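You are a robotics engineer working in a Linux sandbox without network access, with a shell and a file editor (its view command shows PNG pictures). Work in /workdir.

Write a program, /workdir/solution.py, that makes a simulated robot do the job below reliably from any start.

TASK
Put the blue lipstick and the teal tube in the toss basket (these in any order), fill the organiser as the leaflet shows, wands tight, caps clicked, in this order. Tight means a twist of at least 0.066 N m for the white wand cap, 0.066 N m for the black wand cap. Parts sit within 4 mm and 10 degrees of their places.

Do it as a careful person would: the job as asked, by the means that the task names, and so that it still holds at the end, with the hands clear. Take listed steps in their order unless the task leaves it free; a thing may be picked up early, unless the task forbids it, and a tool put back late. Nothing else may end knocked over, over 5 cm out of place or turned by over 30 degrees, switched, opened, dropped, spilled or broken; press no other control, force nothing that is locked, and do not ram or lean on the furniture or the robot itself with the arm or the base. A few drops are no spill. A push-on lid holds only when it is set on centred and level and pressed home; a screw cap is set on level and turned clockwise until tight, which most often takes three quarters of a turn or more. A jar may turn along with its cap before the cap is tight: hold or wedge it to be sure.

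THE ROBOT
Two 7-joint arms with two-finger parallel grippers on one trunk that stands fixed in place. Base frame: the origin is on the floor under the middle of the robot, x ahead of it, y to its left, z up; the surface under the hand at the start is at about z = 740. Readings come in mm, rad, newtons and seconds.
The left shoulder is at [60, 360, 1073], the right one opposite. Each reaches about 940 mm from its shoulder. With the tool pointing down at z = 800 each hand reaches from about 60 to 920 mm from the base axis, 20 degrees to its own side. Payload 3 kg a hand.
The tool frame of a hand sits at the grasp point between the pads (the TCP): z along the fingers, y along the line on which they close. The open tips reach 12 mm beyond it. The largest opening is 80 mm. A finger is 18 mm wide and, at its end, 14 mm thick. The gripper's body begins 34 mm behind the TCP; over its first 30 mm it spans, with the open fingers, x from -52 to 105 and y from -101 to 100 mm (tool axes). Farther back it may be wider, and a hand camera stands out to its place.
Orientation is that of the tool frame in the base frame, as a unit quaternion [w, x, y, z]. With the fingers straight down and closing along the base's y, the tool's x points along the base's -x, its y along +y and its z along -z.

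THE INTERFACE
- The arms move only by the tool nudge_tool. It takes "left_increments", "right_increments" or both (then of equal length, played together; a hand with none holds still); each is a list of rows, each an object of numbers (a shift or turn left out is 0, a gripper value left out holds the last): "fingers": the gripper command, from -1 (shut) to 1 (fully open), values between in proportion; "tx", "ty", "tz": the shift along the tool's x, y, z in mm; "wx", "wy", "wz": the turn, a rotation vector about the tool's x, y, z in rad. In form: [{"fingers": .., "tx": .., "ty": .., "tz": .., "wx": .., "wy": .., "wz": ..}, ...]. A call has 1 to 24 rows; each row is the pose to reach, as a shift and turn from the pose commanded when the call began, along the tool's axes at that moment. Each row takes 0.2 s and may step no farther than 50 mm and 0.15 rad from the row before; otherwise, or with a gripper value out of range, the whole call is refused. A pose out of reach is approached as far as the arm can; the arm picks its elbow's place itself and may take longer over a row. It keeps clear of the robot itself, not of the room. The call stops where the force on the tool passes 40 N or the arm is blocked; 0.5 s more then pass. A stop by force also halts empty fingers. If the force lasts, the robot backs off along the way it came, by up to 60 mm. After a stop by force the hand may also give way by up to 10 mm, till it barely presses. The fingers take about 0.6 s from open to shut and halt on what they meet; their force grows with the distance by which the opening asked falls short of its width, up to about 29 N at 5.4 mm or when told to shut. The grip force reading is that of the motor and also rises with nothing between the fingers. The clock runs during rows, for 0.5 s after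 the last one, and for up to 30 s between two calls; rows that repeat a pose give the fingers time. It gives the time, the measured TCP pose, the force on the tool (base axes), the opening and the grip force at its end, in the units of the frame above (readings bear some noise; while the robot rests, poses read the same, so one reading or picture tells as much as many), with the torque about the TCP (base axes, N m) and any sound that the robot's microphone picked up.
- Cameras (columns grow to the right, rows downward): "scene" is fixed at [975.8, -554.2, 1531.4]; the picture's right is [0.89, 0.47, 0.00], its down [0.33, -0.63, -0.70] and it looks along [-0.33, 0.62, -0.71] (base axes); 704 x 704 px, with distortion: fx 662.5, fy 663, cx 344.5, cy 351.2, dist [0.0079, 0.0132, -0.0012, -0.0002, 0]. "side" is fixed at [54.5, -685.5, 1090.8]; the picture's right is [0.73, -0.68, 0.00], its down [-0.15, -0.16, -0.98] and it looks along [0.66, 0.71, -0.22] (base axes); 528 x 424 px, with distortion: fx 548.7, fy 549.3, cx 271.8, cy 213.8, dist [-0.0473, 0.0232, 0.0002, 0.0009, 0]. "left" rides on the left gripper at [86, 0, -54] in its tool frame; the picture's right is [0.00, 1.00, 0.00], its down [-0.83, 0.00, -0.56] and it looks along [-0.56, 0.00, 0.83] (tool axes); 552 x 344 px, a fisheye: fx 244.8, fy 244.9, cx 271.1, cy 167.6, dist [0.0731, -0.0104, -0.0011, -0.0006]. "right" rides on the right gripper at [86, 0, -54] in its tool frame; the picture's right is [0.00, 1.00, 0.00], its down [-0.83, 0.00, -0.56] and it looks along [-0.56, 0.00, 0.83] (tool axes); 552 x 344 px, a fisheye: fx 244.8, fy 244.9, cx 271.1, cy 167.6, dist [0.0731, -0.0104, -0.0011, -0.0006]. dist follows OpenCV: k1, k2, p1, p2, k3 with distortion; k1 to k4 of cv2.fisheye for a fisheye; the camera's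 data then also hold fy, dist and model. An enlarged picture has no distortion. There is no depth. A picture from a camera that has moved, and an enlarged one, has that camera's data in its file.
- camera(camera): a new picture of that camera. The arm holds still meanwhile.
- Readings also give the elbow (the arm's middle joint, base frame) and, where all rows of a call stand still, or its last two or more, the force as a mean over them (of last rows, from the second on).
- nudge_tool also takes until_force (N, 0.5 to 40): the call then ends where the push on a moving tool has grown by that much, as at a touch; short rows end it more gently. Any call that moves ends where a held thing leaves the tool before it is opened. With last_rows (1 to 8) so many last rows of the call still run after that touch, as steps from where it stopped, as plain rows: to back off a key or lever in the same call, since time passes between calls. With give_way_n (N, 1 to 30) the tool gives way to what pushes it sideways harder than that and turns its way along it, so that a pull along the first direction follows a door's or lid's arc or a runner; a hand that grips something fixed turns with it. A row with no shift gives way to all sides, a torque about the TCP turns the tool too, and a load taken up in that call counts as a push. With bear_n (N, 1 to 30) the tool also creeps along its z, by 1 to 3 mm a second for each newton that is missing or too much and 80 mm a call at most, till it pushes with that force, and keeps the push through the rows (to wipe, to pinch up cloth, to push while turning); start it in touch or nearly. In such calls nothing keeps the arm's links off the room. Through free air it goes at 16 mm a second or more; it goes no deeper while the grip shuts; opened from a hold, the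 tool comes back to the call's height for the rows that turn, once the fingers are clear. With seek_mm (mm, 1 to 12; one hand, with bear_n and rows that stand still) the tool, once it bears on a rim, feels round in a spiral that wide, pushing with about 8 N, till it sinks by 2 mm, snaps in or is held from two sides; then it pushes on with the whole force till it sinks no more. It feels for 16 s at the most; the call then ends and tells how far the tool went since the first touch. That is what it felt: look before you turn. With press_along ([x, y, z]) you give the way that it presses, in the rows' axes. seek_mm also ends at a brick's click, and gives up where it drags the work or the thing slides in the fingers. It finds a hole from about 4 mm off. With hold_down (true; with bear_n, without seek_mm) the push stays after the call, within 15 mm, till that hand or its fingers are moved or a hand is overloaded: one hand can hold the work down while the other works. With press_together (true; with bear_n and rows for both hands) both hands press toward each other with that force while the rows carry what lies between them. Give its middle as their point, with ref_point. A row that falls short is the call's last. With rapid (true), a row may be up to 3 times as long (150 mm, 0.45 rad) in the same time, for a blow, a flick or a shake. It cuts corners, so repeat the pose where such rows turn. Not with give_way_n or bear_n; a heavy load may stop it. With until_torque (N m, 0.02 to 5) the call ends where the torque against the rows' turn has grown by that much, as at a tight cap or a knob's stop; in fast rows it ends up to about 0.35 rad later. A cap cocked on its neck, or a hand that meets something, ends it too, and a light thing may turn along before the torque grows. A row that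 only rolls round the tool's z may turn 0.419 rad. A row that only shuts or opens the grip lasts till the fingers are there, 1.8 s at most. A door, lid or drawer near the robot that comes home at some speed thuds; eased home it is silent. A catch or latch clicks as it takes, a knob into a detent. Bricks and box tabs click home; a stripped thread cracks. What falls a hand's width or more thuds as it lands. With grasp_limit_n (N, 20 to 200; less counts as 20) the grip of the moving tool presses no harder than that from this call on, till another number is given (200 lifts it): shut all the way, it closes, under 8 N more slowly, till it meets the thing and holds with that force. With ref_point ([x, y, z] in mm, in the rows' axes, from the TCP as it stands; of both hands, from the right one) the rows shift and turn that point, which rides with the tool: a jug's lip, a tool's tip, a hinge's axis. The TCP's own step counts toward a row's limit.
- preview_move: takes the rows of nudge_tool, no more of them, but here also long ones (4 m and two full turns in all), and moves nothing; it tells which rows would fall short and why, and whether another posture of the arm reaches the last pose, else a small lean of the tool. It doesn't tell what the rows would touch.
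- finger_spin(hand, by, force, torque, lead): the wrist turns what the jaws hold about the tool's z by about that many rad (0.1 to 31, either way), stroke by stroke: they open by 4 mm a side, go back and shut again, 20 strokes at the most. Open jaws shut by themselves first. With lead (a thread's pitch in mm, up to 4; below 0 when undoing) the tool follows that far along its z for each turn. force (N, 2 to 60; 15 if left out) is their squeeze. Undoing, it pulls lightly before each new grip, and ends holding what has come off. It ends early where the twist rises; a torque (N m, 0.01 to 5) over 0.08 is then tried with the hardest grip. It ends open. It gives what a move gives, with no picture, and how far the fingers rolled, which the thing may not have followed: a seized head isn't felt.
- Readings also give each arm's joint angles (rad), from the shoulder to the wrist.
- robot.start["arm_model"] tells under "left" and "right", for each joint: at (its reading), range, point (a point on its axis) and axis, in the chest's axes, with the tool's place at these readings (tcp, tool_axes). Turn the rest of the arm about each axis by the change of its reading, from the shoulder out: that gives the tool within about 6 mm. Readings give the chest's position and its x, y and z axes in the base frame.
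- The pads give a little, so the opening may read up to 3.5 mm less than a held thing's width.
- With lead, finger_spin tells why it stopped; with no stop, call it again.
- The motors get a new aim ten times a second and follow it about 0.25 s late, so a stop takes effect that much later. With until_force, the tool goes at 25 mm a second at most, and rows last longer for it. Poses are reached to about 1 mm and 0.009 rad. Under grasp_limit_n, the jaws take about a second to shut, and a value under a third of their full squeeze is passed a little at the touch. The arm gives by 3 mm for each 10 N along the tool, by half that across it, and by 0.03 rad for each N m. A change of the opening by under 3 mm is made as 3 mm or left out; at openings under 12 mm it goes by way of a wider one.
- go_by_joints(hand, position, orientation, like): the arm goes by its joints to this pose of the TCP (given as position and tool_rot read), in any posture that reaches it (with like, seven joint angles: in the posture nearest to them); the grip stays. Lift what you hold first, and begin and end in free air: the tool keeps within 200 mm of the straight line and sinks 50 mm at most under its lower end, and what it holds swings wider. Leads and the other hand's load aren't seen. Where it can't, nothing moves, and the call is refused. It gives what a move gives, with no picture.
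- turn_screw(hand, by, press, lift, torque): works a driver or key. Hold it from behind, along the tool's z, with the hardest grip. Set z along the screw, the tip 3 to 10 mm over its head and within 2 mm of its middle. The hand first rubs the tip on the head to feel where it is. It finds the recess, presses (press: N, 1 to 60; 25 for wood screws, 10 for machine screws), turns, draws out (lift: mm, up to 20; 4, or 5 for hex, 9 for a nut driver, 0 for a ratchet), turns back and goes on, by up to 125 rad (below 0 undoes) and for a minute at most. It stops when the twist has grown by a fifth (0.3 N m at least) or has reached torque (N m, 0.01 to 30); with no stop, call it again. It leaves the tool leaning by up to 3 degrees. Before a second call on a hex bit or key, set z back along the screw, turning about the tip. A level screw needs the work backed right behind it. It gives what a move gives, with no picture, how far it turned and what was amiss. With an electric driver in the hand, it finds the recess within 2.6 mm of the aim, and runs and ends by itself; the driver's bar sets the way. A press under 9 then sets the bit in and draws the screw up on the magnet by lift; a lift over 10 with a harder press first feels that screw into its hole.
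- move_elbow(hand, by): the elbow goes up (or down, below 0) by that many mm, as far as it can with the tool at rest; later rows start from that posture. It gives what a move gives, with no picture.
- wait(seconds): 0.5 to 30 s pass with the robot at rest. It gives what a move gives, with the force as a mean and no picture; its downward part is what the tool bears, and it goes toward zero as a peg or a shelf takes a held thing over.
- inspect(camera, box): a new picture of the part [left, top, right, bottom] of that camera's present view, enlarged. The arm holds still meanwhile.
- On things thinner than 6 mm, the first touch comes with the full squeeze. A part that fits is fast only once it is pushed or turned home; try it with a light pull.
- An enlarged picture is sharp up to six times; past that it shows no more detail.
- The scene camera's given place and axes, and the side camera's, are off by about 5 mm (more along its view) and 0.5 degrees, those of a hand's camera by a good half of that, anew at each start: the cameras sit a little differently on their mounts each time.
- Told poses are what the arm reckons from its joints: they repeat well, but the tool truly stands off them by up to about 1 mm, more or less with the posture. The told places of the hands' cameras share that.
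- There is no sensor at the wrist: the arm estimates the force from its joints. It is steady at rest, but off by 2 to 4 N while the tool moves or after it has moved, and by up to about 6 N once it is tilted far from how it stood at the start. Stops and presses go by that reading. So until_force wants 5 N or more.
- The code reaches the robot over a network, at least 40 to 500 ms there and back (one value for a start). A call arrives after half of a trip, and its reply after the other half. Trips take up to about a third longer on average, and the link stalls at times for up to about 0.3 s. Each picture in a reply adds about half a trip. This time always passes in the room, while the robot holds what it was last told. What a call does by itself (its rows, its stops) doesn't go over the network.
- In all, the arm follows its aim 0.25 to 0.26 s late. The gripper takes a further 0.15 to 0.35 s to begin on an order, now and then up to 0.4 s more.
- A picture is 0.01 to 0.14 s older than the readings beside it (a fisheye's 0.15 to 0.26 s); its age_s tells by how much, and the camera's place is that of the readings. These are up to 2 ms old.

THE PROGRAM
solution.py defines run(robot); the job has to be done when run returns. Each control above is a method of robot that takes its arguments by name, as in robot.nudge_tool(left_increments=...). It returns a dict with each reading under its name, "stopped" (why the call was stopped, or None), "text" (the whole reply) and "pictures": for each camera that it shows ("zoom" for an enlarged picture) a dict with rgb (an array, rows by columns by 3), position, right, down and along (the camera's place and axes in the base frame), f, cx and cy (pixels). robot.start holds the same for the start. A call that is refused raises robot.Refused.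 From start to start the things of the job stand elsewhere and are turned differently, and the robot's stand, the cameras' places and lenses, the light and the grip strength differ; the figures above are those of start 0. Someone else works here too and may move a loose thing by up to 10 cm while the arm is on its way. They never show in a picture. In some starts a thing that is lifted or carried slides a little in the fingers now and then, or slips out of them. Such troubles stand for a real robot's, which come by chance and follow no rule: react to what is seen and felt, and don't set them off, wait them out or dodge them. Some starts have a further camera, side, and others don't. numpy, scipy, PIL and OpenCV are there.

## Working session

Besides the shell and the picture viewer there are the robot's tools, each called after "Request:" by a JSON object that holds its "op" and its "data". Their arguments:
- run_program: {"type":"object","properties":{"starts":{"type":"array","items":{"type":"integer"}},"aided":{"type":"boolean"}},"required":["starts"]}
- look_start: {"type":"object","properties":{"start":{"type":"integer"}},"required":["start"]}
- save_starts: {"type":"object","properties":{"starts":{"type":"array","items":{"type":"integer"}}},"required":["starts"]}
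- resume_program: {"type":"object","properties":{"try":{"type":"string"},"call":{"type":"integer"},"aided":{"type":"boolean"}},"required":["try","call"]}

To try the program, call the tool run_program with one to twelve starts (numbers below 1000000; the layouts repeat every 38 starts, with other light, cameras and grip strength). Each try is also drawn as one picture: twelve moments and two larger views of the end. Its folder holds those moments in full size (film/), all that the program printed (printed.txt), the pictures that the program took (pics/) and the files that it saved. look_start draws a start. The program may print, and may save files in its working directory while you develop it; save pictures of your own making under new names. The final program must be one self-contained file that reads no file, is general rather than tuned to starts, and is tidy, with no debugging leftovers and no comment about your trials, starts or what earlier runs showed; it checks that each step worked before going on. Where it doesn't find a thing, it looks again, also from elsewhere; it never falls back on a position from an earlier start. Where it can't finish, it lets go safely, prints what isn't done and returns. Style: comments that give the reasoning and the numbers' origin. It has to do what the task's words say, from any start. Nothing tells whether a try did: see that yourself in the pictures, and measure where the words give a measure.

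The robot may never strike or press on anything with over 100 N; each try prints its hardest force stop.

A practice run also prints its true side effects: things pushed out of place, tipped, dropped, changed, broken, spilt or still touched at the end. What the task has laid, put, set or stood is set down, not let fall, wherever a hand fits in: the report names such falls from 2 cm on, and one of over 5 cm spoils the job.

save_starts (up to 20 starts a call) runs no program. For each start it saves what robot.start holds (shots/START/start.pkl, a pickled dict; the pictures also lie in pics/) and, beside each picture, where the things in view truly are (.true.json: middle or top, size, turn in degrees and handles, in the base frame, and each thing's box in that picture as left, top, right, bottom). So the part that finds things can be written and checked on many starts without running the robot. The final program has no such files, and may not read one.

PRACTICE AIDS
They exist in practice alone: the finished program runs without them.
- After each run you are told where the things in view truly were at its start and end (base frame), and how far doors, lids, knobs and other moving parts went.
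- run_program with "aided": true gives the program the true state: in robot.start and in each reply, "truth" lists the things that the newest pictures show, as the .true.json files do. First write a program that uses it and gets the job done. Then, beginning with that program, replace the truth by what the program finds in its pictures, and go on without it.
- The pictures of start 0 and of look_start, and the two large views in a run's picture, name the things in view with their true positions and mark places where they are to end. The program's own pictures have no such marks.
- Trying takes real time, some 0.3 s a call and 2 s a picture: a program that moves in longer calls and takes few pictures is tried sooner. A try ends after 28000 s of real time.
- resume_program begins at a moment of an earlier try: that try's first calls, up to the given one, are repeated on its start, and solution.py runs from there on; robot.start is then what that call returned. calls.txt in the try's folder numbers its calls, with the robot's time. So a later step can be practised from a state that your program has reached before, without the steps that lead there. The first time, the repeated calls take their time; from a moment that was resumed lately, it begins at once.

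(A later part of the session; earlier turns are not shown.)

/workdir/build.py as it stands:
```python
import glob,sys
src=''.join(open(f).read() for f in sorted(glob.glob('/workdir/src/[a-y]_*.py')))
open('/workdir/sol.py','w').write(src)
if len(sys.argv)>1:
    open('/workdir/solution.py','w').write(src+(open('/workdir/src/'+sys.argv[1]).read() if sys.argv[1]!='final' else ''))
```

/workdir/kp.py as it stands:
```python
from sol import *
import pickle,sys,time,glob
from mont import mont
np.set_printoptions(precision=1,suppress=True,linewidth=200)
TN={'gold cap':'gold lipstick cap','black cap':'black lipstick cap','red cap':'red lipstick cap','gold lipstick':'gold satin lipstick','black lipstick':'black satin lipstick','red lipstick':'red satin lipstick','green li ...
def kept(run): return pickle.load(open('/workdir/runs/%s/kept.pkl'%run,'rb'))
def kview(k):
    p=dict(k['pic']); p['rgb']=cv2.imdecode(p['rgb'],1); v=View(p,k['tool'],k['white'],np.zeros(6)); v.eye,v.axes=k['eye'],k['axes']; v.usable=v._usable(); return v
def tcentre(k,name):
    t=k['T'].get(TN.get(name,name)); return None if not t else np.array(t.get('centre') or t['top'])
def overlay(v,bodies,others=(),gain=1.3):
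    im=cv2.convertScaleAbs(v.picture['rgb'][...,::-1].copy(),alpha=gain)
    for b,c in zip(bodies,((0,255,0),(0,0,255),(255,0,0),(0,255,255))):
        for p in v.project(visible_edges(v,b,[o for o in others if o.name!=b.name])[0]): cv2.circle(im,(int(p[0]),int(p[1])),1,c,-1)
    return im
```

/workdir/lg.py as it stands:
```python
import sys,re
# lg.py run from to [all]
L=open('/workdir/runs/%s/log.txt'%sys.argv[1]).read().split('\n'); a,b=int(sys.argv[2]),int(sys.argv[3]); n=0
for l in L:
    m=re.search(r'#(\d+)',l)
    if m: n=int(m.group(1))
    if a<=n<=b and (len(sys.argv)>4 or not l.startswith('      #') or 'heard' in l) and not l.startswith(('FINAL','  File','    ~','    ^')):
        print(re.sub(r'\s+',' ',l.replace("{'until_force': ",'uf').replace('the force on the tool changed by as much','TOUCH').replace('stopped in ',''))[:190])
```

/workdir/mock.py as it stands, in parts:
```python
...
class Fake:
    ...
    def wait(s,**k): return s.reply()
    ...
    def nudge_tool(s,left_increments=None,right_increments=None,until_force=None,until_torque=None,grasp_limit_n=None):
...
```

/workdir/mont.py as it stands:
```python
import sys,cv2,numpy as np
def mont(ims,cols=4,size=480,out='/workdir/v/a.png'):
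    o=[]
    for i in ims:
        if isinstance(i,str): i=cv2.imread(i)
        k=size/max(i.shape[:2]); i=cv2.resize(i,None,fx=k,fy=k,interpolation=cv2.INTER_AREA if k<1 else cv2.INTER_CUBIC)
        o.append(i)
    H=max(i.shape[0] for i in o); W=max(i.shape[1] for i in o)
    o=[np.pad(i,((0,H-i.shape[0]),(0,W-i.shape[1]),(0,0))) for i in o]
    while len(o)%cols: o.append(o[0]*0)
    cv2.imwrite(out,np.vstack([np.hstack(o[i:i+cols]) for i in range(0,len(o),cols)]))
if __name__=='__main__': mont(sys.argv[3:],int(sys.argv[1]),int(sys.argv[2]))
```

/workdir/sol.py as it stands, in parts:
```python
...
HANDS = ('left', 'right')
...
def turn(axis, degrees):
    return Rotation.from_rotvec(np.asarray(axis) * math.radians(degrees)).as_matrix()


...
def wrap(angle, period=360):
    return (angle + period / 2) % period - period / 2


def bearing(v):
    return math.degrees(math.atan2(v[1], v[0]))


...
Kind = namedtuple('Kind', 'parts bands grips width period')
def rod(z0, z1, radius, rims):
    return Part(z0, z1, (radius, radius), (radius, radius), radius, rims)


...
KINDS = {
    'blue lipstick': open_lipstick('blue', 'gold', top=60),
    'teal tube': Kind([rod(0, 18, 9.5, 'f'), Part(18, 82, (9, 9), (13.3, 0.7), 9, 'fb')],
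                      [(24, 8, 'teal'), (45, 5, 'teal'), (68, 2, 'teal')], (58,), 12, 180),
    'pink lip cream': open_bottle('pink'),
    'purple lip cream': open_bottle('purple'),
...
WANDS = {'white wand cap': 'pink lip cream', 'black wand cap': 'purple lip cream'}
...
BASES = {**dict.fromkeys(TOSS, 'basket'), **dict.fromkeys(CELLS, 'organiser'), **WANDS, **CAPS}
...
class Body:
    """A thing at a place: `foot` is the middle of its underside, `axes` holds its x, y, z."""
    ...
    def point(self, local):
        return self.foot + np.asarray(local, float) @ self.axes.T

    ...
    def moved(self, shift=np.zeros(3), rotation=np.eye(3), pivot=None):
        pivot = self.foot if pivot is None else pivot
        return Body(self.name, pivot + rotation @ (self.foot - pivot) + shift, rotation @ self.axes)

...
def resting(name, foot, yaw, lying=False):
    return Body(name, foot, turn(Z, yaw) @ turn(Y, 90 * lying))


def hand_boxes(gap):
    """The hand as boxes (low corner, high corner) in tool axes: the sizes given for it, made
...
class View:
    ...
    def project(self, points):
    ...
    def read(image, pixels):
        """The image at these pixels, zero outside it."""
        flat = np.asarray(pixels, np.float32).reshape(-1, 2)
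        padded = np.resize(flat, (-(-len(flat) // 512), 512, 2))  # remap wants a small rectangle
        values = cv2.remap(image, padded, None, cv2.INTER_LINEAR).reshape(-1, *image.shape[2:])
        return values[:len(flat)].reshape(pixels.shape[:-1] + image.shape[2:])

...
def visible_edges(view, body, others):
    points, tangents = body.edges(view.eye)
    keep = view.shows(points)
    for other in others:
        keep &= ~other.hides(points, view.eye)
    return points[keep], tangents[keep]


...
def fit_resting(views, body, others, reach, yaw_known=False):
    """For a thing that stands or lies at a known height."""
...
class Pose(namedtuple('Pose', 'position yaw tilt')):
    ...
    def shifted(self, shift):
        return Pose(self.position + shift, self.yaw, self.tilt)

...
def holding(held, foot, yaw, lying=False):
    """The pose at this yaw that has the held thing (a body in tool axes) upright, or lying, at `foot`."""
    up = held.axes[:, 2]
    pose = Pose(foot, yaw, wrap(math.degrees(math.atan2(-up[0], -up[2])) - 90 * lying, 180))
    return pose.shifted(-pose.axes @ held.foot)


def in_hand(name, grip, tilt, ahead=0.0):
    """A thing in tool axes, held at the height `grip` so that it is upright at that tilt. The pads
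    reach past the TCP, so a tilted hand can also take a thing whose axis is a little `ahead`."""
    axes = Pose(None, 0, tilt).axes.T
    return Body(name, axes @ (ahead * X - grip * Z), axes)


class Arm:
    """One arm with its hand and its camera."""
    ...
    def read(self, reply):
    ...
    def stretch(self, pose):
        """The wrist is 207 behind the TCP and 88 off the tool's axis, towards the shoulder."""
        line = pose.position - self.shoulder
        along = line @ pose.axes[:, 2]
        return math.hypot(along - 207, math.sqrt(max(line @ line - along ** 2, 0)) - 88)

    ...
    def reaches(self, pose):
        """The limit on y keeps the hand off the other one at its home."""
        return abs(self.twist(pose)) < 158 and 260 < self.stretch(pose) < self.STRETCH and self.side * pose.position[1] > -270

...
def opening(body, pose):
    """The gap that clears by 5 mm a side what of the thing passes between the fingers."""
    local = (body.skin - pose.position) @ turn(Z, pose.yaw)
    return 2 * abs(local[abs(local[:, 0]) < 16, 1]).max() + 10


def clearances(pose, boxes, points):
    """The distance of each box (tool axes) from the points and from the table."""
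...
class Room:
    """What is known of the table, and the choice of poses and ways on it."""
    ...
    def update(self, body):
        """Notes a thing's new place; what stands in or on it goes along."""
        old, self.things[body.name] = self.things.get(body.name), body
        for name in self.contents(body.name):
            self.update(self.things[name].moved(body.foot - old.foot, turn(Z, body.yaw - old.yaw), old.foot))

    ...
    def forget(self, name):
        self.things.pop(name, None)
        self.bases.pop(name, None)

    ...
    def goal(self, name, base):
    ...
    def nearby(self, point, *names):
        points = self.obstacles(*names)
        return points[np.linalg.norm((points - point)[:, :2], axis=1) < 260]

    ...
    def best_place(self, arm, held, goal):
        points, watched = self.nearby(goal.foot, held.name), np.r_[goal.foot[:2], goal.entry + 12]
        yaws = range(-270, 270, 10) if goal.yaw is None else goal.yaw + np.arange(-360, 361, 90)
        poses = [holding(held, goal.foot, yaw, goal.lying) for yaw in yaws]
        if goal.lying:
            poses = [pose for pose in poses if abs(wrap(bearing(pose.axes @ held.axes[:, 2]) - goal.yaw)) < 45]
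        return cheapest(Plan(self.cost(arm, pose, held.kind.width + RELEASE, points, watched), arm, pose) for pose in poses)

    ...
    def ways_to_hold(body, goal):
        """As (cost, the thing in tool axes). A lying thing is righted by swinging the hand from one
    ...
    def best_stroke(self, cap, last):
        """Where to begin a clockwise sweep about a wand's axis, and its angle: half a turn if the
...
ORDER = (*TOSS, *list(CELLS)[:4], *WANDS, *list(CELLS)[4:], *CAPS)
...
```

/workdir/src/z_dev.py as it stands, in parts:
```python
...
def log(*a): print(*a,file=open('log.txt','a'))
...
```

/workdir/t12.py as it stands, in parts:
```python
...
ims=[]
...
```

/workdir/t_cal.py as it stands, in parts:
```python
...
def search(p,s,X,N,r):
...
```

```bash
cd /workdir; cat > t23.py <<'EOF'
import re,glob,sys
for f in sorted(glob.glob('runs/%s_*/log.txt'%sys.argv[1])):
    L=open(f).read().split('\n'); seq=[]
    for l in L:
        if 'until_torque' in l:
            seq.append('%s:%s%s'%(re.search(r' y(-?\d+)',l).group(1),re.search(r' M (\S+)',l).group(1),'*' if 'stopped' in l else ''))
        elif ' 1 rows' in l and not seq: rest=re.search(r' M (\S+)',l).group(1)
        elif 'stroke done' in l:
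            if 'True' in l: print(f[9:-8],'rest',rest,' '.join(seq[-6:]),'| back',re.search(r' M (\S+)',prev).group(1),l[-11:])
            seq=[]
        prev=l
EOF
python t23.py 020; python t23.py 017; grep -h until_torque runs/020_*/log.txt | grep -o ' M [-0-9.]*' | awk '{printf "%.2f\n",int($2*20+100.5)/20-5}' | sort -g | uniq -c | tr '\n' ' '; grep -h until_torque runs/020_*/log.txt | grep -c stopped
```

```text
start1 rest -0.03 -135:0.04 -154:0.11 -171:0.0 -189:-0.15 -201:0.21* -205:0.22 | back 0.02 tip z 763.4
start1 rest -0.06 -24:0.01 -30:0.03* -34:-0.04 -40:-0.06* -43:0.01* | back -0.21 tip z 761.8
start1 rest 0.1 -43:-0.07 -50:-0.09* -52:0.07* | back -0.33 tip z 765.5
start1 rest -0.12 -183:0.03 -201:-0.09 -205:-0.01* -209:0.06 -212:0.02* -215:0.21* | back 0.08 tip z 762.5
start12 rest 0.24 44:0.15 42:0.17* 41:0.0* | back -0.05 tip z 761.9
start12 rest -0.13 -69:0.22* -74:0.12 -92:-0.02 -110:0.12 -120:0.15 -124:0.15 | back 0.14 tip z 764.7
start12 rest -0.03 -251:-0.17 -269:-0.15 73:-0.16 55:-0.12 42:-0.2* 42:-0.1* | back -0.16 tip z 762.1
start14 rest 0.24 -194:0.13 -199:0.13* -199:0.18* | back -0.01 tip z 762.5
start14 rest 0.16 85:0.02* 81:-0.08 75:0.18* 72:0.14 69:0.2* 69:0.12* | back 0.21 tip z 762.2
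start15 rest -0.34 -9:-0.38 -27:-0.45 -28:-0.37* -30:-0.3* | back -0.31 tip z 764.4
start15 rest -0.21 -29:-0.24 -47:-0.15 -66:-0.47 -72:-0.39* -73:-0.25* | back -0.31 tip z 763.0
start15 rest -0.38 -72:-0.38 -77:-0.21* -81:-0.21 -99:-0.3 -101:-0.3* -101:-0.36* | back -0.23 tip z 762.1
start15 rest -0.35 -8:-0.26 -12:-0.22* -12:-0.15* | back -0.5 tip z 762.2
start17 rest 0.1 -197:0.17 -200:0.12* -201:0.19* | back 0.01 tip z 761.8
start17 rest -0.03 -195:-0.01 -199:-0.05* -201:0.02* | back -0.12 tip z 761.9
start19 rest 0.04 -228:0.01 -246:0.05 -264:0.12 78:0.21 75:0.04* 75:0.08* | back 0.03 tip z 762.3
start19 rest -0.04 -185:0.04* -189:0.19 -195:0.13* -195:0.2* | back 0.02 tip z 761.9
start2 rest 0.26 -41:0.2 -47:0.3* -51:0.47 -53:0.23* -54:0.21* | back 0.09 tip z 762.0
start2 rest -0.15 -228:-0.13 -232:-0.07* -233:-0.1* | back -0.16 tip z 762.0
start4 rest 0.06 -230:0.08 -248:0.09 -266:0.0 76:0.03 67:-0.08* 66:0.03* | back -0.08 tip z 762.2
start4 rest -0.16 -255:-0.18 -264:-0.08* -268:0.02 74:-0.05 67:-0.03* 67:0.08* | back -0.1 tip z 761.8
start6 rest -0.13 -185:-0.05 -190:-0.04* -192:0.01* | back -0.2 tip z 762.4
start6 rest 0.03 -5:0.11* -8:0.1 -12:0.15* -13:0.18* | back 0.07 tip z 763.3
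start9 rest 0.11 -10:0.08 -13:0.04* -13:0.1* | back 0.02 tip z 763.0
start9 rest 0.08 -191:0.12 -194:0.05* -194:0.09* | back -0.02 tip z 764.1
      1 -0.60       2 -0.50       9 -0.45      11 -0.40      20 -0.35      23 -0.30      13 -0.25      26 -0.20      35 -0.15      36 -0.10      64 -0.05      74 0.00      97 0.05      67 0.10      45 0.15      25 0.20       3 0.25       5 0.30       1 0.35       1 0.45 96
```

```bash
cd /workdir; cat > t24.py <<'EOF'
from mock import *
np.set_printoptions(precision=1,suppress=True)
def room(n):
    F=Fake(n,0,0,None); sol.View=V; arms=[Arm(F,h) for h in HANDS]; R=Room(arms); R.things.update(F.B); R.sheet=F.sheet; R.bases.update({w:'stand' for w in WANDS}); return F,R
def brute(R,name,grips,skip=()):
    b=R.things[name]; pts=R.nearby(b.foot,name,*skip); out=[]
    for arm in R.arms:
        for grip in grips:
            best=(-99,)
            for tilt in range(-60,61,3):
                for ahead in(0,4,8):
                    h=in_hand(name,grip,tilt,ahead*np.sign(tilt))
                    for yaw in range(-270,270,4):
                        p=holding(h,b.foot,yaw)
                        if arm.reaches(p):
                            c=clearances(p,hand_boxes(opening(b,p) if grip<66 else 18),pts).min()
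                            if c>best[0]: best=(round(c,1),'tilt',tilt,'ahead',ahead,'yaw',yaw,'skew',round(wrap(yaw-b.yaw,90)),'str',round(arm.stretch(p)))
            print('  ',arm.hand,grip,skip,best)
if __name__=='__main__':
  for n in map(int,sys.argv[1:]):
    F,R=room(n); print(n,R.things['purple lip cream'].foot,R.things['stand'].foot)
    for x in('pink lip cream','orange lip cream'): R.forget(x)
    brute(R,'purple lip cream',(62,69)); brute(R,'purple lip cream',(62,),('white wand cap',))
EOF
export OMP_NUM_THREADS=1; (python t24.py 7 > o1.txt & python t24.py 34 > o2.txt; wait); cat o1.txt o2.txt
```

```text
7 [866. -24. 740.] [816.4 -41.5 740. ]
   left 62 () (np.float64(-7.3), 'tilt', -45, 'ahead', 8, 'yaw', -222, 'skew', -43, 'str', 704)
   left 69 () (np.float64(-7.0), 'tilt', 60, 'ahead', 8, 'yaw', -34, 'skew', -35, 'str', 701)
   right 62 () (np.float64(-2.8), 'tilt', 27, 'ahead', 4, 'yaw', 6, 'skew', 5, 'str', 711)
   right 69 () (np.float64(-0.6), 'tilt', 30, 'ahead', 0, 'yaw', 2, 'skew', 1, 'str', 710)
   left 62 ('white wand cap',) (np.float64(0.4), 'tilt', 51, 'ahead', 0, 'yaw', -50, 'skew', 39, 'str', 711)
   right 62 ('white wand cap',) (np.float64(-0.1), 'tilt', 27, 'ahead', 4, 'yaw', 38, 'skew', 37, 'str', 711)
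34 [879. -86. 740.] [ 810.  -145.4  740. ]
   left 62 () (-99,)
   left 69 () (-99,)
   right 62 () (np.float64(12.3), 'tilt', 24, 'ahead', 0, 'yaw', 2, 'skew', 36, 'str', 711)
   right 69 () (np.float64(14.9), 'tilt', 24, 'ahead', 0, 'yaw', 2, 'skew', 36, 'str', 710)
   left 62 ('white wand cap',) (-99,)
   right 62 ('white wand cap',) (np.float64(23.7), 'tilt', -21, 'ahead', 4, 'yaw', 194, 'skew', -42, 'str', 712)
```

```bash
cd /workdir; cat > t25.py <<'EOF'
from t24 import *
def hardest(R0,org):
    R=Room(R0.arms); R.sheet=R0.sheet; R.things.update({n:R0.things[n] for n in('stand','basket')},organiser=org); out={}
    for name in ORDER[2:]:
        g=R.goal(name,BASES[name]); b=resting(name,g.foot,g.yaw or 0)
        out[name]=min(c+R.best_place(a,h,g).cost for c,h in R.ways_to_hold(b,g) for a in R.arms if c<1.01)
        R.things[name]=b
        if name in WANDS:
            p,s=R.best_stroke(b,None); out['turn '+name]=p.cost-1.5
    return out
for n in map(int,sys.argv[1:]):
    F,R=room(n); o=R.things['organiser']; t0=time.time(); h=hardest(R,o); k=max(h,key=h.get); print(n,o.foot[:2],round(o.yaw),k,'%.1f'%h[k],'t %.1f'%(time.time()-t0),flush=True)
    if h[k]>2.2:
        for b in(150,180,210):
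            h=hardest(R,o.moved(turn(Z,b)@(44*X))); k=max(h,key=h.get); print('     ',b,k,'%.1f'%h[k],flush=True)
EOF
export OMP_NUM_THREADS=1; (python t25.py $(seq 0 18) > o1.txt & python t25.py $(seq 19 37) > o2.txt; wait); cat o1.txt o2.txt
```

```text
0 [637.  49.] -96 red cap 1.3 t 22.6
1 [736.  65.] -25 purple lip cream 1.7 t 16.8
2 [571.  50.] 146 red cap 1.3 t 22.1
3 [601. -49.] -179 red cap 1.3 t 21.9
4 [668.  19.] -94 red cap 1.3 t 20.5
5 [763.  53.] -176 turn white wand cap inf t 11.5
      150 turn white wand cap 1.3
      180 turn white wand cap 1.5
      210 turn white wand cap 2.4
6 [684.  99.] 7 red lipstick 1.7 t 18.0
7 [803. 186.] 4 green lipstick 3.9 t 8.5
      150 red lipstick 2.0
      180 red lipstick 2.0
      210 red lipstick 2.2
8 [702. 231.] -145 red cap 1.3 t 11.7
9 [685.  61.] -83 black cap 1.3 t 18.9
10 [600. 122.] 171 red cap 1.3 t 19.4
11 [542.  52.] -39 red cap 1.3 t 22.4
12 [515. 178.] 61 black lipstick 1.4 t 20.9
13 [659. 112.] 172 red cap 1.3 t 17.4
14 [633.  55.] -89 red cap 1.3 t 20.1
15 [682. 239.] -172 black cap 1.3 t 11.9
16 [806. 154.] 180 turn white wand cap inf t 7.4
      150 turn white wand cap 2.5
      180 turn white wand cap 2.5
      210 turn white wand cap 2.9
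17 [602.  91.] -91 black cap 1.3 t 21.2
18 [687.  88.] -147 red cap 1.3 t 19.0
19 [549.  53.] -85 red cap 1.3 t 24.1
20 [764. 121.] 80 black lipstick 2.2 t 11.8
21 [646. 109.] -90 red cap 1.3 t 20.2
22 [622.   6.] -40 red cap 1.3 t 21.2
23 [543. 197.] -167 red cap 1.3 t 19.3
24 [662. -30.] -174 red cap 1.3 t 20.7
25 [661.  18.] -2 red cap 1.3 t 20.0
26 [506.   2.] -127 red cap 1.3 t 21.7
27 [598.  49.] -86 red cap 1.3 t 20.2
28 [823.  10.] 87 gold lipstick inf t 4.9
      150 black lipstick inf
      180 gold lipstick inf
      210 black lipstick inf
29 [764. 108.] -92 purple lip cream 2.0 t 12.4
30 [625. 119.] -179 red cap 1.3 t 19.1
31 [549. 189.] -72 black cap 1.3 t 19.6
32 [765. 100.] 66 black lipstick 2.5 t 12.1
      150 black lipstick 2.1
      180 black lipstick 2.1
      210 black lipstick 2.2
33 [709.  64.] -34 red cap 1.4 t 17.1
34 [707.  10.] -27 purple lip cream 1.7 t 17.9
35 [625.  59.] 96 black lipstick 1.4 t 20.4
36 [694. -26.] -91 black cap 1.3 t 19.3
37 [595.  57.] -90 red cap 1.3 t 21.5
```

```bash
cd /workdir; cat > t26.py <<'EOF'
from t24 import *
F,R0=room(28)
for sh in (0,44):
  R=Room(R0.arms); R.sheet=R0.sheet; R.things.update({n:R0.things[n] for n in('stand','basket')},organiser=R0.things['organiser'].moved(-sh*X))
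  for name in ORDER[2:]:
    g=R.goal(name,BASES[name]); b=resting(name,g.foot,g.yaw or 0)
    if 'lipstick' in name:
        pts=R.nearby(g.foot,name); best=(-99,)
        for arm in R.arms:
          for grip in b.kind.grips:
            for tilt in range(-46,48,2):
                for ahead in(0,7):
                    h=in_hand(name,grip,tilt,ahead)
                    for yaw in range(-270,270,3):
                        p=holding(h,b.foot,yaw)
                        if arm.reaches(p):
                            c=clearances(p,hand_boxes(20),pts)
                            if c[6:].min()>best[0]: best=(round(c[6:].min(),1),arm.hand,'grip',grip,'tilt',tilt,'ahead',ahead,'yaw',yaw,'str',round(arm.stretch(p)),round(arm.stretch(p.shifted(110*Z))),c)
        print(sh,name,g.foot,best,flush=True)
    R.things[name]=b
EOF
export OMP_NUM_THREADS=1; python t26.py
```

```text
0 gold lipstick [839.8 -51.  750. ] (np.float64(5.4), 'right', 'grip', 58, 'tilt', 46, 'ahead', 7, 'yaw', 87, 'str', 712, 700, array([12.3,  6.5,  1.1, 23.6, 30. , 30. ,  7.6, 18.2, 27.6, 15.6,  5.4, 10.2, 30. ]))
0 black lipstick [841.9 -11.  750. ] (np.float64(-4.9), 'right', 'grip', 58, 'tilt', 22, 'ahead', 0, 'yaw', -3, 'str', 712, 705, array([23.8, 22.7, 13.9,  8.4,  3.9,  2.7, -1. , -4.9, 13.9, 30. , 30. ,  8.1, 30. ]))
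0 red lipstick [844.   28.9 750. ] (np.float64(-3.4), 'left', 'grip', 58, 'tilt', 16, 'ahead', 7, 'yaw', -3, 'str', 712, 706, array([19.8, 16.7, 10.1,  8.4,  3.9,  4.8, -3.4, -2. , 19.7, 30. , 30. , 10.6, 30. ]))
0 green lipstick [846.1  68.9 750. ] (np.float64(11.6), 'left', 'grip', 74, 'tilt', 46, 'ahead', 7, 'yaw', -87, 'str', 712, 703, array([29.2, 30. , 30. , 11.7,  5.7,  0.3, 11.6, 25.6, 30. , 24.4, 30. , 30. , 30. ]))
44 gold lipstick [795.8 -51.  750. ] (np.float64(11.8), 'right', 'grip', 53, 'tilt', -46, 'ahead', 0, 'yaw', -78, 'str', 707, 696, array([18.3, 29.3, 30. ,  9.8,  7. ,  4.6, 11.8, 19.9, 30. , 27.6, 30. , 30. , 29.9]))
44 black lipstick [797.9 -11.  750. ] (np.float64(4.4), 'right', 'grip', 58, 'tilt', 8, 'ahead', 0, 'yaw', -3, 'str', 707, 705, array([25. , 25.1, 21. ,  8.4,  3.9,  3.4,  9.1,  4.4, 26. , 30. , 26.5, 18.7, 30. ]))
44 red lipstick [800.   28.9 750. ] (np.float64(6.3), 'left', 'grip', 58, 'tilt', 6, 'ahead', 0, 'yaw', -3, 'str', 706, 704, array([25.2, 25.6, 22. ,  8.4,  3.9,  3.5, 10.7,  6.3, 27.5, 30. , 25.1, 16.7, 30. ]))
44 green lipstick [802.1  68.9 750. ] (np.float64(20.1), 'left', 'grip', 74, 'tilt', 42, 'ahead', 7, 'yaw', -105, 'str', 712, 706, array([25.6, 30. , 30. , 11.5,  8.6,  7.6, 20.1, 30. , 30. , 30. , 30. , 30. , 30. ]))
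```

```bash
cd /workdir; python lg.py 020_start19 340 372 a | cut -c1-140; grep -h "examine " runs/020_*/log.txt | grep -v "wand\|organiser\|basket\|stand" | grep -o "examine .* q [0-9.]*\|like .*" | paste - - | awk '{n=$2" "$3; q=$(NF-2); l=$NF; if(!(n in m)||q<m[n])m[n]=q; a[n]=a[n]" "l} END{for(n in m)print n,"minq",m[n]}'
```

```text
 #340 r 6 rows {'until_torque': 0.2} [570.4, 115.2, 847.4] y-229 F [0.2, -0.2, 0.3] M -0.04 gap 18.5 J 0.4 0.5 -0.4 -1.3 e1243 
 #341 r 6 rows {'until_torque': 0.2} [570.6, 115.3, 847.4] y-247 F [-0.7, -0.9, 0.1] M -0.05 gap 18.5 J 0.4 0.4 -0.4 -1.0 e1246 
 #342 r 6 rows {'until_torque': 0.2} [570.2, 115.6, 847.3] y-264 F [-0.6, -1.2, 0.8] M 0.02 gap 18.5 J 0.5 0.3 -0.3 -0.7 e1248 
 #343 r 6 rows {'until_torque': 0.2} [570.8, 115.4, 847.2] y77 F [-1.4, -1.7, -0.8] M -0.03 gap 18.5 J 0.5 0.3 -0.3 -0.5 e1248 
 #344 r 6 rows {'until_torque': 0.2} [570.6, 115.4, 847.1] y59 F [-2.3, -1.8, 0.5] M 0.05 gap 18.5 J 0.6 0.2 -0.2 -0.2 e1251 
 #345 r 6 rows {'until_torque': 0.2} [570.7, 114.9, 846.8] y42 F [-1.1, 0.4, -0.3] M 0.02 gap 18.5 J 0.6 0.2 -0.2 0.1 e1252 
 #346 r 6 rows {'until_torque': 0.2} [571.2, 115.2, 846.8] y23 F [-3.8, -0.3, -0.2] M 0.1 gap 18.5 J 0.7 0.1 -0.1 0.4 e1252 
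 #347 r 6 rows {'until_torque': 0.2} [570.7, 114.9, 846.6] y6 F [-2.3, -0.8, 0.0] M 0.16 gap 18.5 J 0.7 0.1 -0.1 0.7 e1254 
 stroke done False yaw 6 tip z 762.8
 #348 r 3 rows f=-0.39 [571.8, 115.0, 846.7] y6 F [0.1, 0.9, -0.5] M 0.15 gap 24.4 J 0.7 0.1 -0.1 0.7 e1253 
 #349 r 4 rows [570.8, 114.9, 876.3] y6 F [0.9, 0.5, -1.0] M 0.1 gap 24.4 J 0.7 0.1 -0.0 0.7 e1267 
 #351 examine white wand cap q 0.70 shift [-0.8 1.6 -0. ] err [-0.3 1.3 -0.3] dyaw -0 ttilt 0 like 0.86
 stroke right [569.7 116.3 846.7] yaw 186 tilt 0 cost 2.1 180
 #352 r 3 rows f=-0.32 [570.9, 114.9, 876.3] y6 F [0.8, 0.5, -0.6] M 0.1 gap 27.4 J 0.7 0.1 -0.0 0.7 e1267 
 #353 r 24 rows [570.4, 116.7, 900.9] y-196 F [0.8, 0.1, 0.3] M 0.13 gap 27.4 J 0.3 0.5 -0.4 -1.9 e1263 
 #354 r 6 rows [569.0, 116.4, 873.8] y-174 F [-0.1, -1.0, -0.1] M 0.1 gap 27.4 J 0.3 0.6 -0.5 -2.2 e1248 
 #357 examine white wand cap q 0.84 shift [ 1. -0.7 -0. ] err [ 0.7 0.6 -0.3] dyaw 0 ttilt 0 like 0.83
 #358 r 1 rows [570.8, 115.0, 871.7] y-173 F [0.7, -0.5, -1.1] M 0.03 gap 27.4 J 0.3 0.6 -0.5 -2.2 e1247 
 #359 r 6 rows uf8} [570.5, 115.9, 847.2] y-173 F [-0.6, -1.7, 1.4] M 0.04 gap 27.4 J 0.3 0.6 -0.5 -2.2 e1235 
 #360 r 3 rows {'grasp_limit_n': 200} f=-1.00 [570.4, 115.8, 847.1] y-173 F [-0.5, -1.8, 1.4] M 0.05 gap 18.5 J 0.3 0.6 -0.5 -2.2 e1235 
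 #362 r 1 rows [570.5, 115.8, 847.0] y-173 F [-0.7, -2.1, 3.7] M 0.04 gap 18.5 J 0.3 0.6 -0.5 -2.2 e1235 
 #363 r 6 rows {'until_torque': 0.2} [570.5, 115.7, 846.9] y-192 F [-0.7, -0.6, 3.2] M 0.08 gap 18.5 J 0.3 0.5 -0.5 -1.9 e1238 
 #364 r 6 rows {'until_torque': 0.2} [570.6, 115.9, 846.8] y-210 F [0.1, -1.0, 3.1] M 0.13 gap 18.5 J 0.4 0.5 -0.4 -1.6 e1241 
 #365 r 6 rows {'until_torque': 0.2} [570.5, 115.6, 846.7] y-228 F [-1.5, -3.1, 2.2] M 0.01 gap 18.5 J 0.4 0.4 -0.4 -1.3 e1244 
 #366 r 6 rows {'until_torque': 0.2} [570.7, 116.0, 846.8] y-246 F [-0.2, -2.7, 2.5] M 0.05 gap 18.5 J 0.5 0.4 -0.3 -1.1 e1246 
 #367 r 6 rows {'until_torque': 0.2} [570.9, 116.0, 846.7] y-264 F [0.9, -2.7, 4.0] M 0.12 gap 18.5 J 0.5 0.3 -0.3 -0.8 e1247 
 #368 r 6 rows {'until_torque': 0.2} [570.9, 116.0, 846.6] y78 F [-0.3, -3.2, 3.4] M 0.21 gap 18.5 J 0.6 0.2 -0.2 -0.5 e1250 
 #369 r 6 rows {'until_torque': 0.2} [570.8, 116.3, 846.7] y75 F [-1.1, -0.7, 1.7] M 0.04 gap 18.5 J 0.6 0.2 -0.2 -0.4 e1250 ['row 3 (right 
 #370 r 6 rows {'until_torque': 0.2} [570.7, 116.3, 846.7] y75 F [-0.5, -1.8, 1.1] M 0.08 gap 18.5 J 0.6 0.2 -0.2 -0.4 e1249 ['row 3 (right 
 #371 r 6 rows [570.2, 116.8, 846.7] y-267 F [1.1, -1.2, 0.6] M 0.03 gap 18.5 J 0.5 0.3 -0.3 -0.7 e1249 
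 stroke done True yaw 93 tip z 762.3
 #372 r 3 rows f=-0.39 [570.2, 116.8, 846.7] y-267 F [1.1, -1.4, 0.4] M 0.03 gap 24.4 J 0.5 0.3 -0.3 -0.7 e1249 
red cap minq 0.74
red lipstick minq 0.76
orange lip minq 0.75
green lipstick minq 0.79
brown lip minq 0.51
purple lip minq 0.00
black cap minq 0.67
gold cap minq 0.84
pink lip minq 0.55
black lipstick minq 0.72
gold lipstick minq 0.75
teal tube minq 0.43
blue lipstick minq 0.83
```

```bash
cd /workdir; sed -n 365,369p runs/020_start19/calls.txt | cut -c1-120; cat > src/z_exp.py <<'EOF'

def run(robot):
    h='right'; f=open('log.txt','w')
    def yaw(r): return bearing(Rotation.from_quat(np.roll(r[h+'_tool_rot'],-1)).as_matrix()[:,1])-90
    def roll(by,n=6,**o):
        t0=roll.t; r=robot.nudge_tool(right_increments=[{'wz':math.radians(by*(i+1)/n)} for i in range(n)],**o); roll.t=r['clock']
        return r,'%6.1f M%5.2f%s'%(wrap(yaw(r)),r[h+'_moment'][2],'*' if r['stopped'] else ' ')
    roll.t=0
    def org():
        r=robot.camera(camera='right'); return [(t['name'][:6],t['yaw']) for t in r['truth'] if t['name'][:4] in('marb','pink','whit')]
    r,s=roll(24,until_torque=.2); print('first',s,r['text'][:600],file=f)
    for thr,n in((.2,6),(.3,6),(.3,14),(.4,6),(.4,14),(.5,14)):
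        for k in range(3):
            a=roll(-8,3)[1]; b=roll(14,n,until_torque=thr)[1]; w=robot.wait(seconds=.5)
            print(thr,n,a,b,'wait %.2f'%w[h+'_moment'][2],org(),file=f,flush=True)
    for by in(1,1,1,1,1):
        print('push',roll(by,1)[1],robot.wait(seconds=.5)[h+'_moment'][2],org(),file=f,flush=True)
    print('back',roll(-18)[1],org(),file=f)
    robot.nudge_tool(right_increments=[{'fingers':-.35},{},{}]); robot.nudge_tool(right_increments=[{'tz':-20},{'tz':-45}])
    for thr,n,by in((.2,6,14),(.25,6,14),(.3,6,14),(.3,14,14),(.3,12,60),(.4,12,60)):
        out=[]
        for k in range(16):
            y0=yaw(robot.wait(seconds=.5)); r,s=roll(-by,n,until_torque=thr); out.append('%.0f'%wrap(yaw(r)-y0) if r['stopped'] else '-')
            r=roll(wrap(yaw(r)-y0)-2,12)[0]
        print('free',thr,n,by,' '.join(out),file=f,flush=True)
EOF
python build.py z_exp.py
```

```text
365 706.0 s nudge_tool
366 708.4 s nudge_tool
367 710.4 s nudge_tool
368 712.9 s nudge_tool
369 714.2 s nudge_tool
```

Request:
{"op": "resume_program", "data": {"try": "020_start19", "call": 367, "aided": true}}

```text
start 19: the program ran to its end; ended at 1448 s after 380 calls; force stops 0; side effects: none; picture: runs/021_start19/film.png
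truly, at the start (base frame, mm): blue lipstick middle [764.0, 266.0, 770.0], turned 62.0 degrees; toss basket top [596.0, -241.0, 742.0], turned 19.0 degrees; teal tube middle [641.0, 338.0, 781.0], turned -109.0 degrees; marble organiser middle [549.0, 53.0, 755.0], turned -85.0 degrees; gold satin lipstick middle [808.0, 56.0, 774.0], turned -98.0 degrees; black satin lipstick middle [780.0, 98.0, 774.0], turned -12.0 degrees; red satin lipstick middle [609.0, 201.0, 774.0], turned -14.0 degrees; green satin lipstick middle [658.0, 279.0, 778.0], turned 11.0 degrees; pink lip cream middle [707.0, -21.0, 773.0], turned -12.0 degrees; orange lip cream middle [776.0, -9.0, 789.0], turned -95.0 degrees; purple lip cream middle [638.0, -69.0, 773.0], turned -41.0 degrees; brown lip cream middle [723.0, -186.0, 789.0], turned -58.0 degrees; gold lipstick cap middle [389.0, 251.0, 762.0], turned 17.0 degrees; black lipstick cap middle [764.0, 308.0, 762.0], turned 109.0 degrees; red lipstick cap middle [479.0, 339.0, 762.0], turned 143.0 degrees; white wand cap middle [764.0, -80.0, 795.0], turned -81.0 degrees
truly, at the end (base frame, mm): blue lipstick middle [574.0, -249.0, 772.0], turned 59.0 degrees; toss basket top [596.0, -241.0, 742.0], turned 19.0 degrees; teal tube middle [619.0, -233.0, 783.0], turned -30.0 degrees; marble organiser middle [550.0, 53.0, 755.0], turned -85.0 degrees; gold satin lipstick middle [808.0, 56.0, 774.0], turned -98.0 degrees; black satin lipstick middle [780.0, 98.0, 774.0], turned -12.0 degrees; red satin lipstick middle [609.0, 201.0, 774.0], turned -14.0 degrees; green satin lipstick middle [658.0, 279.0, 778.0], turned 11.0 degrees; pink lip cream middle [570.0, 115.0, 783.0], turned -98.0 degrees; orange lip cream middle [574.0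, 76.0, 799.0], turned 4.0 degrees; purple lip cream middle [577.0, 37.0, 783.0], turned 5.0 degrees; brown lip cream middle [582.0, -4.0, 799.0], turned 5.0 degrees; gold lipstick cap middle [389.0, 251.0, 762.0], turned 17.0 degrees; black lipstick cap middle [764.0, 308.0, 762.0], turned 109.0 degrees; red lipstick cap middle [479.0, 339.0, 762.0], turned 143.0 degrees; white wand cap middle [570.0, 115.0, 805.0], turned 82.0 degrees
```

```bash
cd /workdir; cat runs/021_start19/log.txt | cut -c1-330
```

```text
first   76.5 M 0.17* clock: 712.5
left_position: [330.0, 500.1, 1029.5]
left_tool_rot: [-0.002, 0.002, 1.0, -0.001]
left_ft_force: [0.6, 1.5, 0.8]
left_moment: [-0.19, -0.06, -0.19]
left_finger_gap: 24.4
left_grasp_force: 0.0
left_joint angles: [-0.442, -0.754, -0.037, 2.854, -0.031, 1.045, -0.457]
left_elbow: [-83.0, 296.0, 1360.0]
right_position: [570.7, 116.0, 846.5]
right_tool_rot: [-0.003, -0.619, 0.785, -0.002]
right_ft_force: [-0.1, -1.1, 1.1]
right_moment: [0.24, -0.01, 0.17]
right_finger_gap: 18.5
right_grasp_force: 25.2
right_joint angles: [0.555, 0.749, 0.236, 1.578, -0.218, 0.846, -0.459]
right_elbow: 
0.2 6   84.0 M 0.06    75.6 M 0.04* wait 0.06 [('marble', -85.0), ('pink l', -103.0), ('white ', 77.0)]
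0.2 6   83.5 M-0.07    75.3 M 0.00* wait 0.02 [('marble', -85.0), ('pink l', -103.0), ('white ', 77.0)]
0.2 6   83.2 M-0.08    75.7 M 0.07* wait 0.09 [('marble', -85.0), ('pink l', -103.0), ('white ', 77.0)]
0.3 6   83.7 M 0.03    75.0 M 0.16* wait 0.19 [('marble', -85.0), ('pink l', -103.0), ('white ', 77.0)]
0.3 6   83.1 M-0.05    74.7 M 0.08* wait 0.12 [('marble', -85.0), ('pink l', -104.0), ('white ', 76.0)]
0.3 6   82.5 M 0.03    75.0 M 0.21* wait 0.24 [('marble', -85.0), ('pink l', -103.0), ('white ', 76.0)]
0.3 14   82.7 M 0.01    75.0 M 0.19* wait 0.21 [('marble', -85.0), ('pink l', -104.0), ('white ', 76.0)]
0.3 14   82.8 M 0.07    74.9 M 0.21* wait 0.23 [('marble', -85.0), ('pink l', -104.0), ('white ', 76.0)]
0.3 14   82.7 M 0.01    75.2 M 0.20* wait 0.23 [('marble', -85.0), ('pink l', -103.0), ('white ', 76.0)]
0.4 6   83.2 M 0.07    74.5 M 0.19* wait 0.23 [('marble', -85.0), ('pink l', -104.0), ('white ', 76.0)]
0.4 6   82.1 M-0.01    74.8 M 0.19* wait 0.23 [('marble', -85.0), ('pink l', -104.0), ('white ', 76.0)]
0.4 6   82.3 M-0.04    74.6 M 0.12* wait 0.16 [('marble', -85.0), ('pink l', -104.0), ('white ', 76.0)]
0.4 14   82.0 M-0.01    74.5 M 0.10* wait 0.13 [('marble', -85.0), ('pink l', -104.0), ('white ', 76.0)]
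0.4 14   82.1 M 0.03    74.7 M 0.20* wait 0.23 [('marble', -85.0), ('pink l', -104.0), ('white ', 76.0)]
0.4 14   82.5 M 0.05    74.7 M 0.23* wait 0.27 [('marble', -85.0), ('pink l', -104.0), ('white ', 76.0)]
0.5 14   82.6 M 0.11    74.0 M 0.30* wait 0.34 [('marble', -85.0), ('pink l', -104.0), ('white ', 76.0)]
0.5 14   81.5 M-0.04    73.7 M 0.17* wait 0.20 [('marble', -85.0), ('pink l', -104.0), ('white ', 76.0)]
0.5 14   81.2 M-0.04    68.2 M 0.39  wait 0.38 [('marble', -85.0), ('pink l', -105.0), ('white ', 75.0)]
push   67.6 M 0.42  0.42 [('marble', -85.0), ('pink l', -105.0), ('white ', 75.0)]
push   66.3 M 0.46  0.45 [('marble', -85.0), ('pink l', -105.0), ('white ', 75.0)]
push   65.5 M 0.46  0.46 [('marble', -85.0), ('pink l', -105.0), ('white ', 75.0)]
push   64.3 M 0.48  0.48 [('marble', -85.0), ('pink l', -105.0), ('white ', 75.0)]
push   63.5 M 0.47  0.46 [('marble', -85.0), ('pink l', -105.0), ('white ', 75.0)]
back   80.6 M 0.03  [('marble', -85.0), ('pink l', -98.0), ('white ', 82.0)]
free 0.2 6 14 - - - - - - - - - - - - - - - -
free 0.25 6 14 - - - - - - - - - - - - - - - -
free 0.3 6 14 - - - - - - - - - - - - - - - -
free 0.3 14 14 - - - - - - - - - - - - - - - -
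free 0.3 12 60 - - - - - - - - - - - - - - - -
free 0.4 12 60 - - - - - - - - - - - - - - - -
```

```bash
cd /workdir; cat > t27.py <<'EOF'
from kp import *
import sol
cases=[]
for run in sorted(glob.glob('runs/0[12][07]_*/kept.pkl')):
    K=kept(run.split('/')[1]); prev=None
    for k in K:
        if k['tag']=='examine' and prev and prev['n']==k['n'] and 'wand' in prev['bodies'][-1][0] and 'cream' in k['bodies'][-1][0]:
            W=Body(*prev['bodies'][-1]); cases.append((run[8:16],k,kview(k),W))
        prev=k
print(len(cases))
def trial(label,parts,neck=None,draw=False):
    for c in('pink','purple'): KINDS[c+' lip cream']=KINDS[c+' lip cream']._replace(parts=parts)
    E=[];Q=[];ims=[];S=[];Yw=[]
    for run,k,v,W in cases:
        B=Body(*k['bodies'][0]); O=[Body(*b) for b in k['others'] if b[0]!=B.name]+[W]; res=[]
        for d in((0,0),(1.3,.9),(-1.1,1.2),(.5,-1.4)):
            f=fit_resting([v],B.moved((*d,0)),O,3 if W.foot[2]<840 else 8,True); b=f.body
            if neck:
                KINDS['neck']=Kind(neck,[],(),0,0); g=fit_resting([v],Body('neck',b.foot),O,2); b=Body(b.name,g.body.foot,b.axes); f=g
            res.append(b.foot[:2])
        res=np.array(res); S.append(np.abs(res-np.median(res,0)).max()); Q.append(f.quality); Yw.append(wrap(b.yaw-k['T'][B.name]['yaw'],90))
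        E.append(((res-tcentre(k,B.name)[:2])@v.tool[1][:2,:2]))
        if draw and W.foot[2]<840:
            c=v.project(b.point(66*Z)); M=np.array([[3,0,100-3*c[0]],[0,3,130-3*c[1]]]); im=cv2.warpAffine(cv2.convertScaleAbs(v.picture['rgb'][...,::-1].copy(),alpha=1.6),M,(200,200),flags=cv2.INTER_CUBIC)
            for p in v.project(visible_edges(v,b,[])[0]): cv2.circle(im,tuple(np.rint(M@[*p,1]).astype(int).tolist()),1,(0,255,0),-1)
            ims.append(im)
    E=np.concatenate(E); print(label,'mean',E.mean(0).round(2).tolist(),'sd',E.std(0).round(2).tolist(),'max',abs(E).max(0).round(2).tolist(),'spread>0.5:',(np.array(S)>.5).sum(),'q %.2f min %.2f'%(np.mean(Q),min(Q)),'yaw sd %.1f'%np.std(Yw),flush=True)
    if draw: mont(ims,7,200)
P=list(KINDS['pink lip cream'].parts)
trial('old',P)
for r in(2.8,3.0,3.2):
    N=[rod(57,66,3.8,'fbn'),rod(65.9,66,r,'bn')]
    trial('mouth %.1f'%r,P[:2]+N); trial('  neck only',P[:2]+N,N,r==3.0)
EOF
OMP_NUM_THREADS=1 python t27.py
```

```text
42
old mean [0.26, 0.23] sd [0.7, 1.01] max [2.04, 2.17] spread>0.5: 5 q 0.61 min 0.52 yaw sd 7.2
mouth 2.8 mean [-0.03, 0.2] sd [0.62, 1.0] max [1.5, 2.14] spread>0.5: 1 q 0.64 min 0.52 yaw sd 7.3
  neck only mean [-0.04, 0.2] sd [0.63, 1.0] max [1.54, 2.04] spread>0.5: 0 q 0.73 min 0.57 yaw sd 7.3
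mouth 3.0 mean [0.02, 0.23] sd [0.64, 1.0] max [1.61, 2.15] spread>0.5: 2 q 0.65 min 0.56 yaw sd 7.4
  neck only mean [-0.02, 0.2] sd [0.66, 0.99] max [1.67, 2.04] spread>0.5: 0 q 0.74 min 0.62 yaw sd 7.4
mouth 3.2 mean [0.21, 0.21] sd [0.69, 0.98] max [1.89, 2.14] spread>0.5: 2 q 0.65 min 0.56 yaw sd 7.8
  neck only mean [0.11, 0.2] sd [0.82, 0.99] max [2.47, 2.09] spread>0.5: 1 q 0.74 min 0.58 yaw sd 7.8
```

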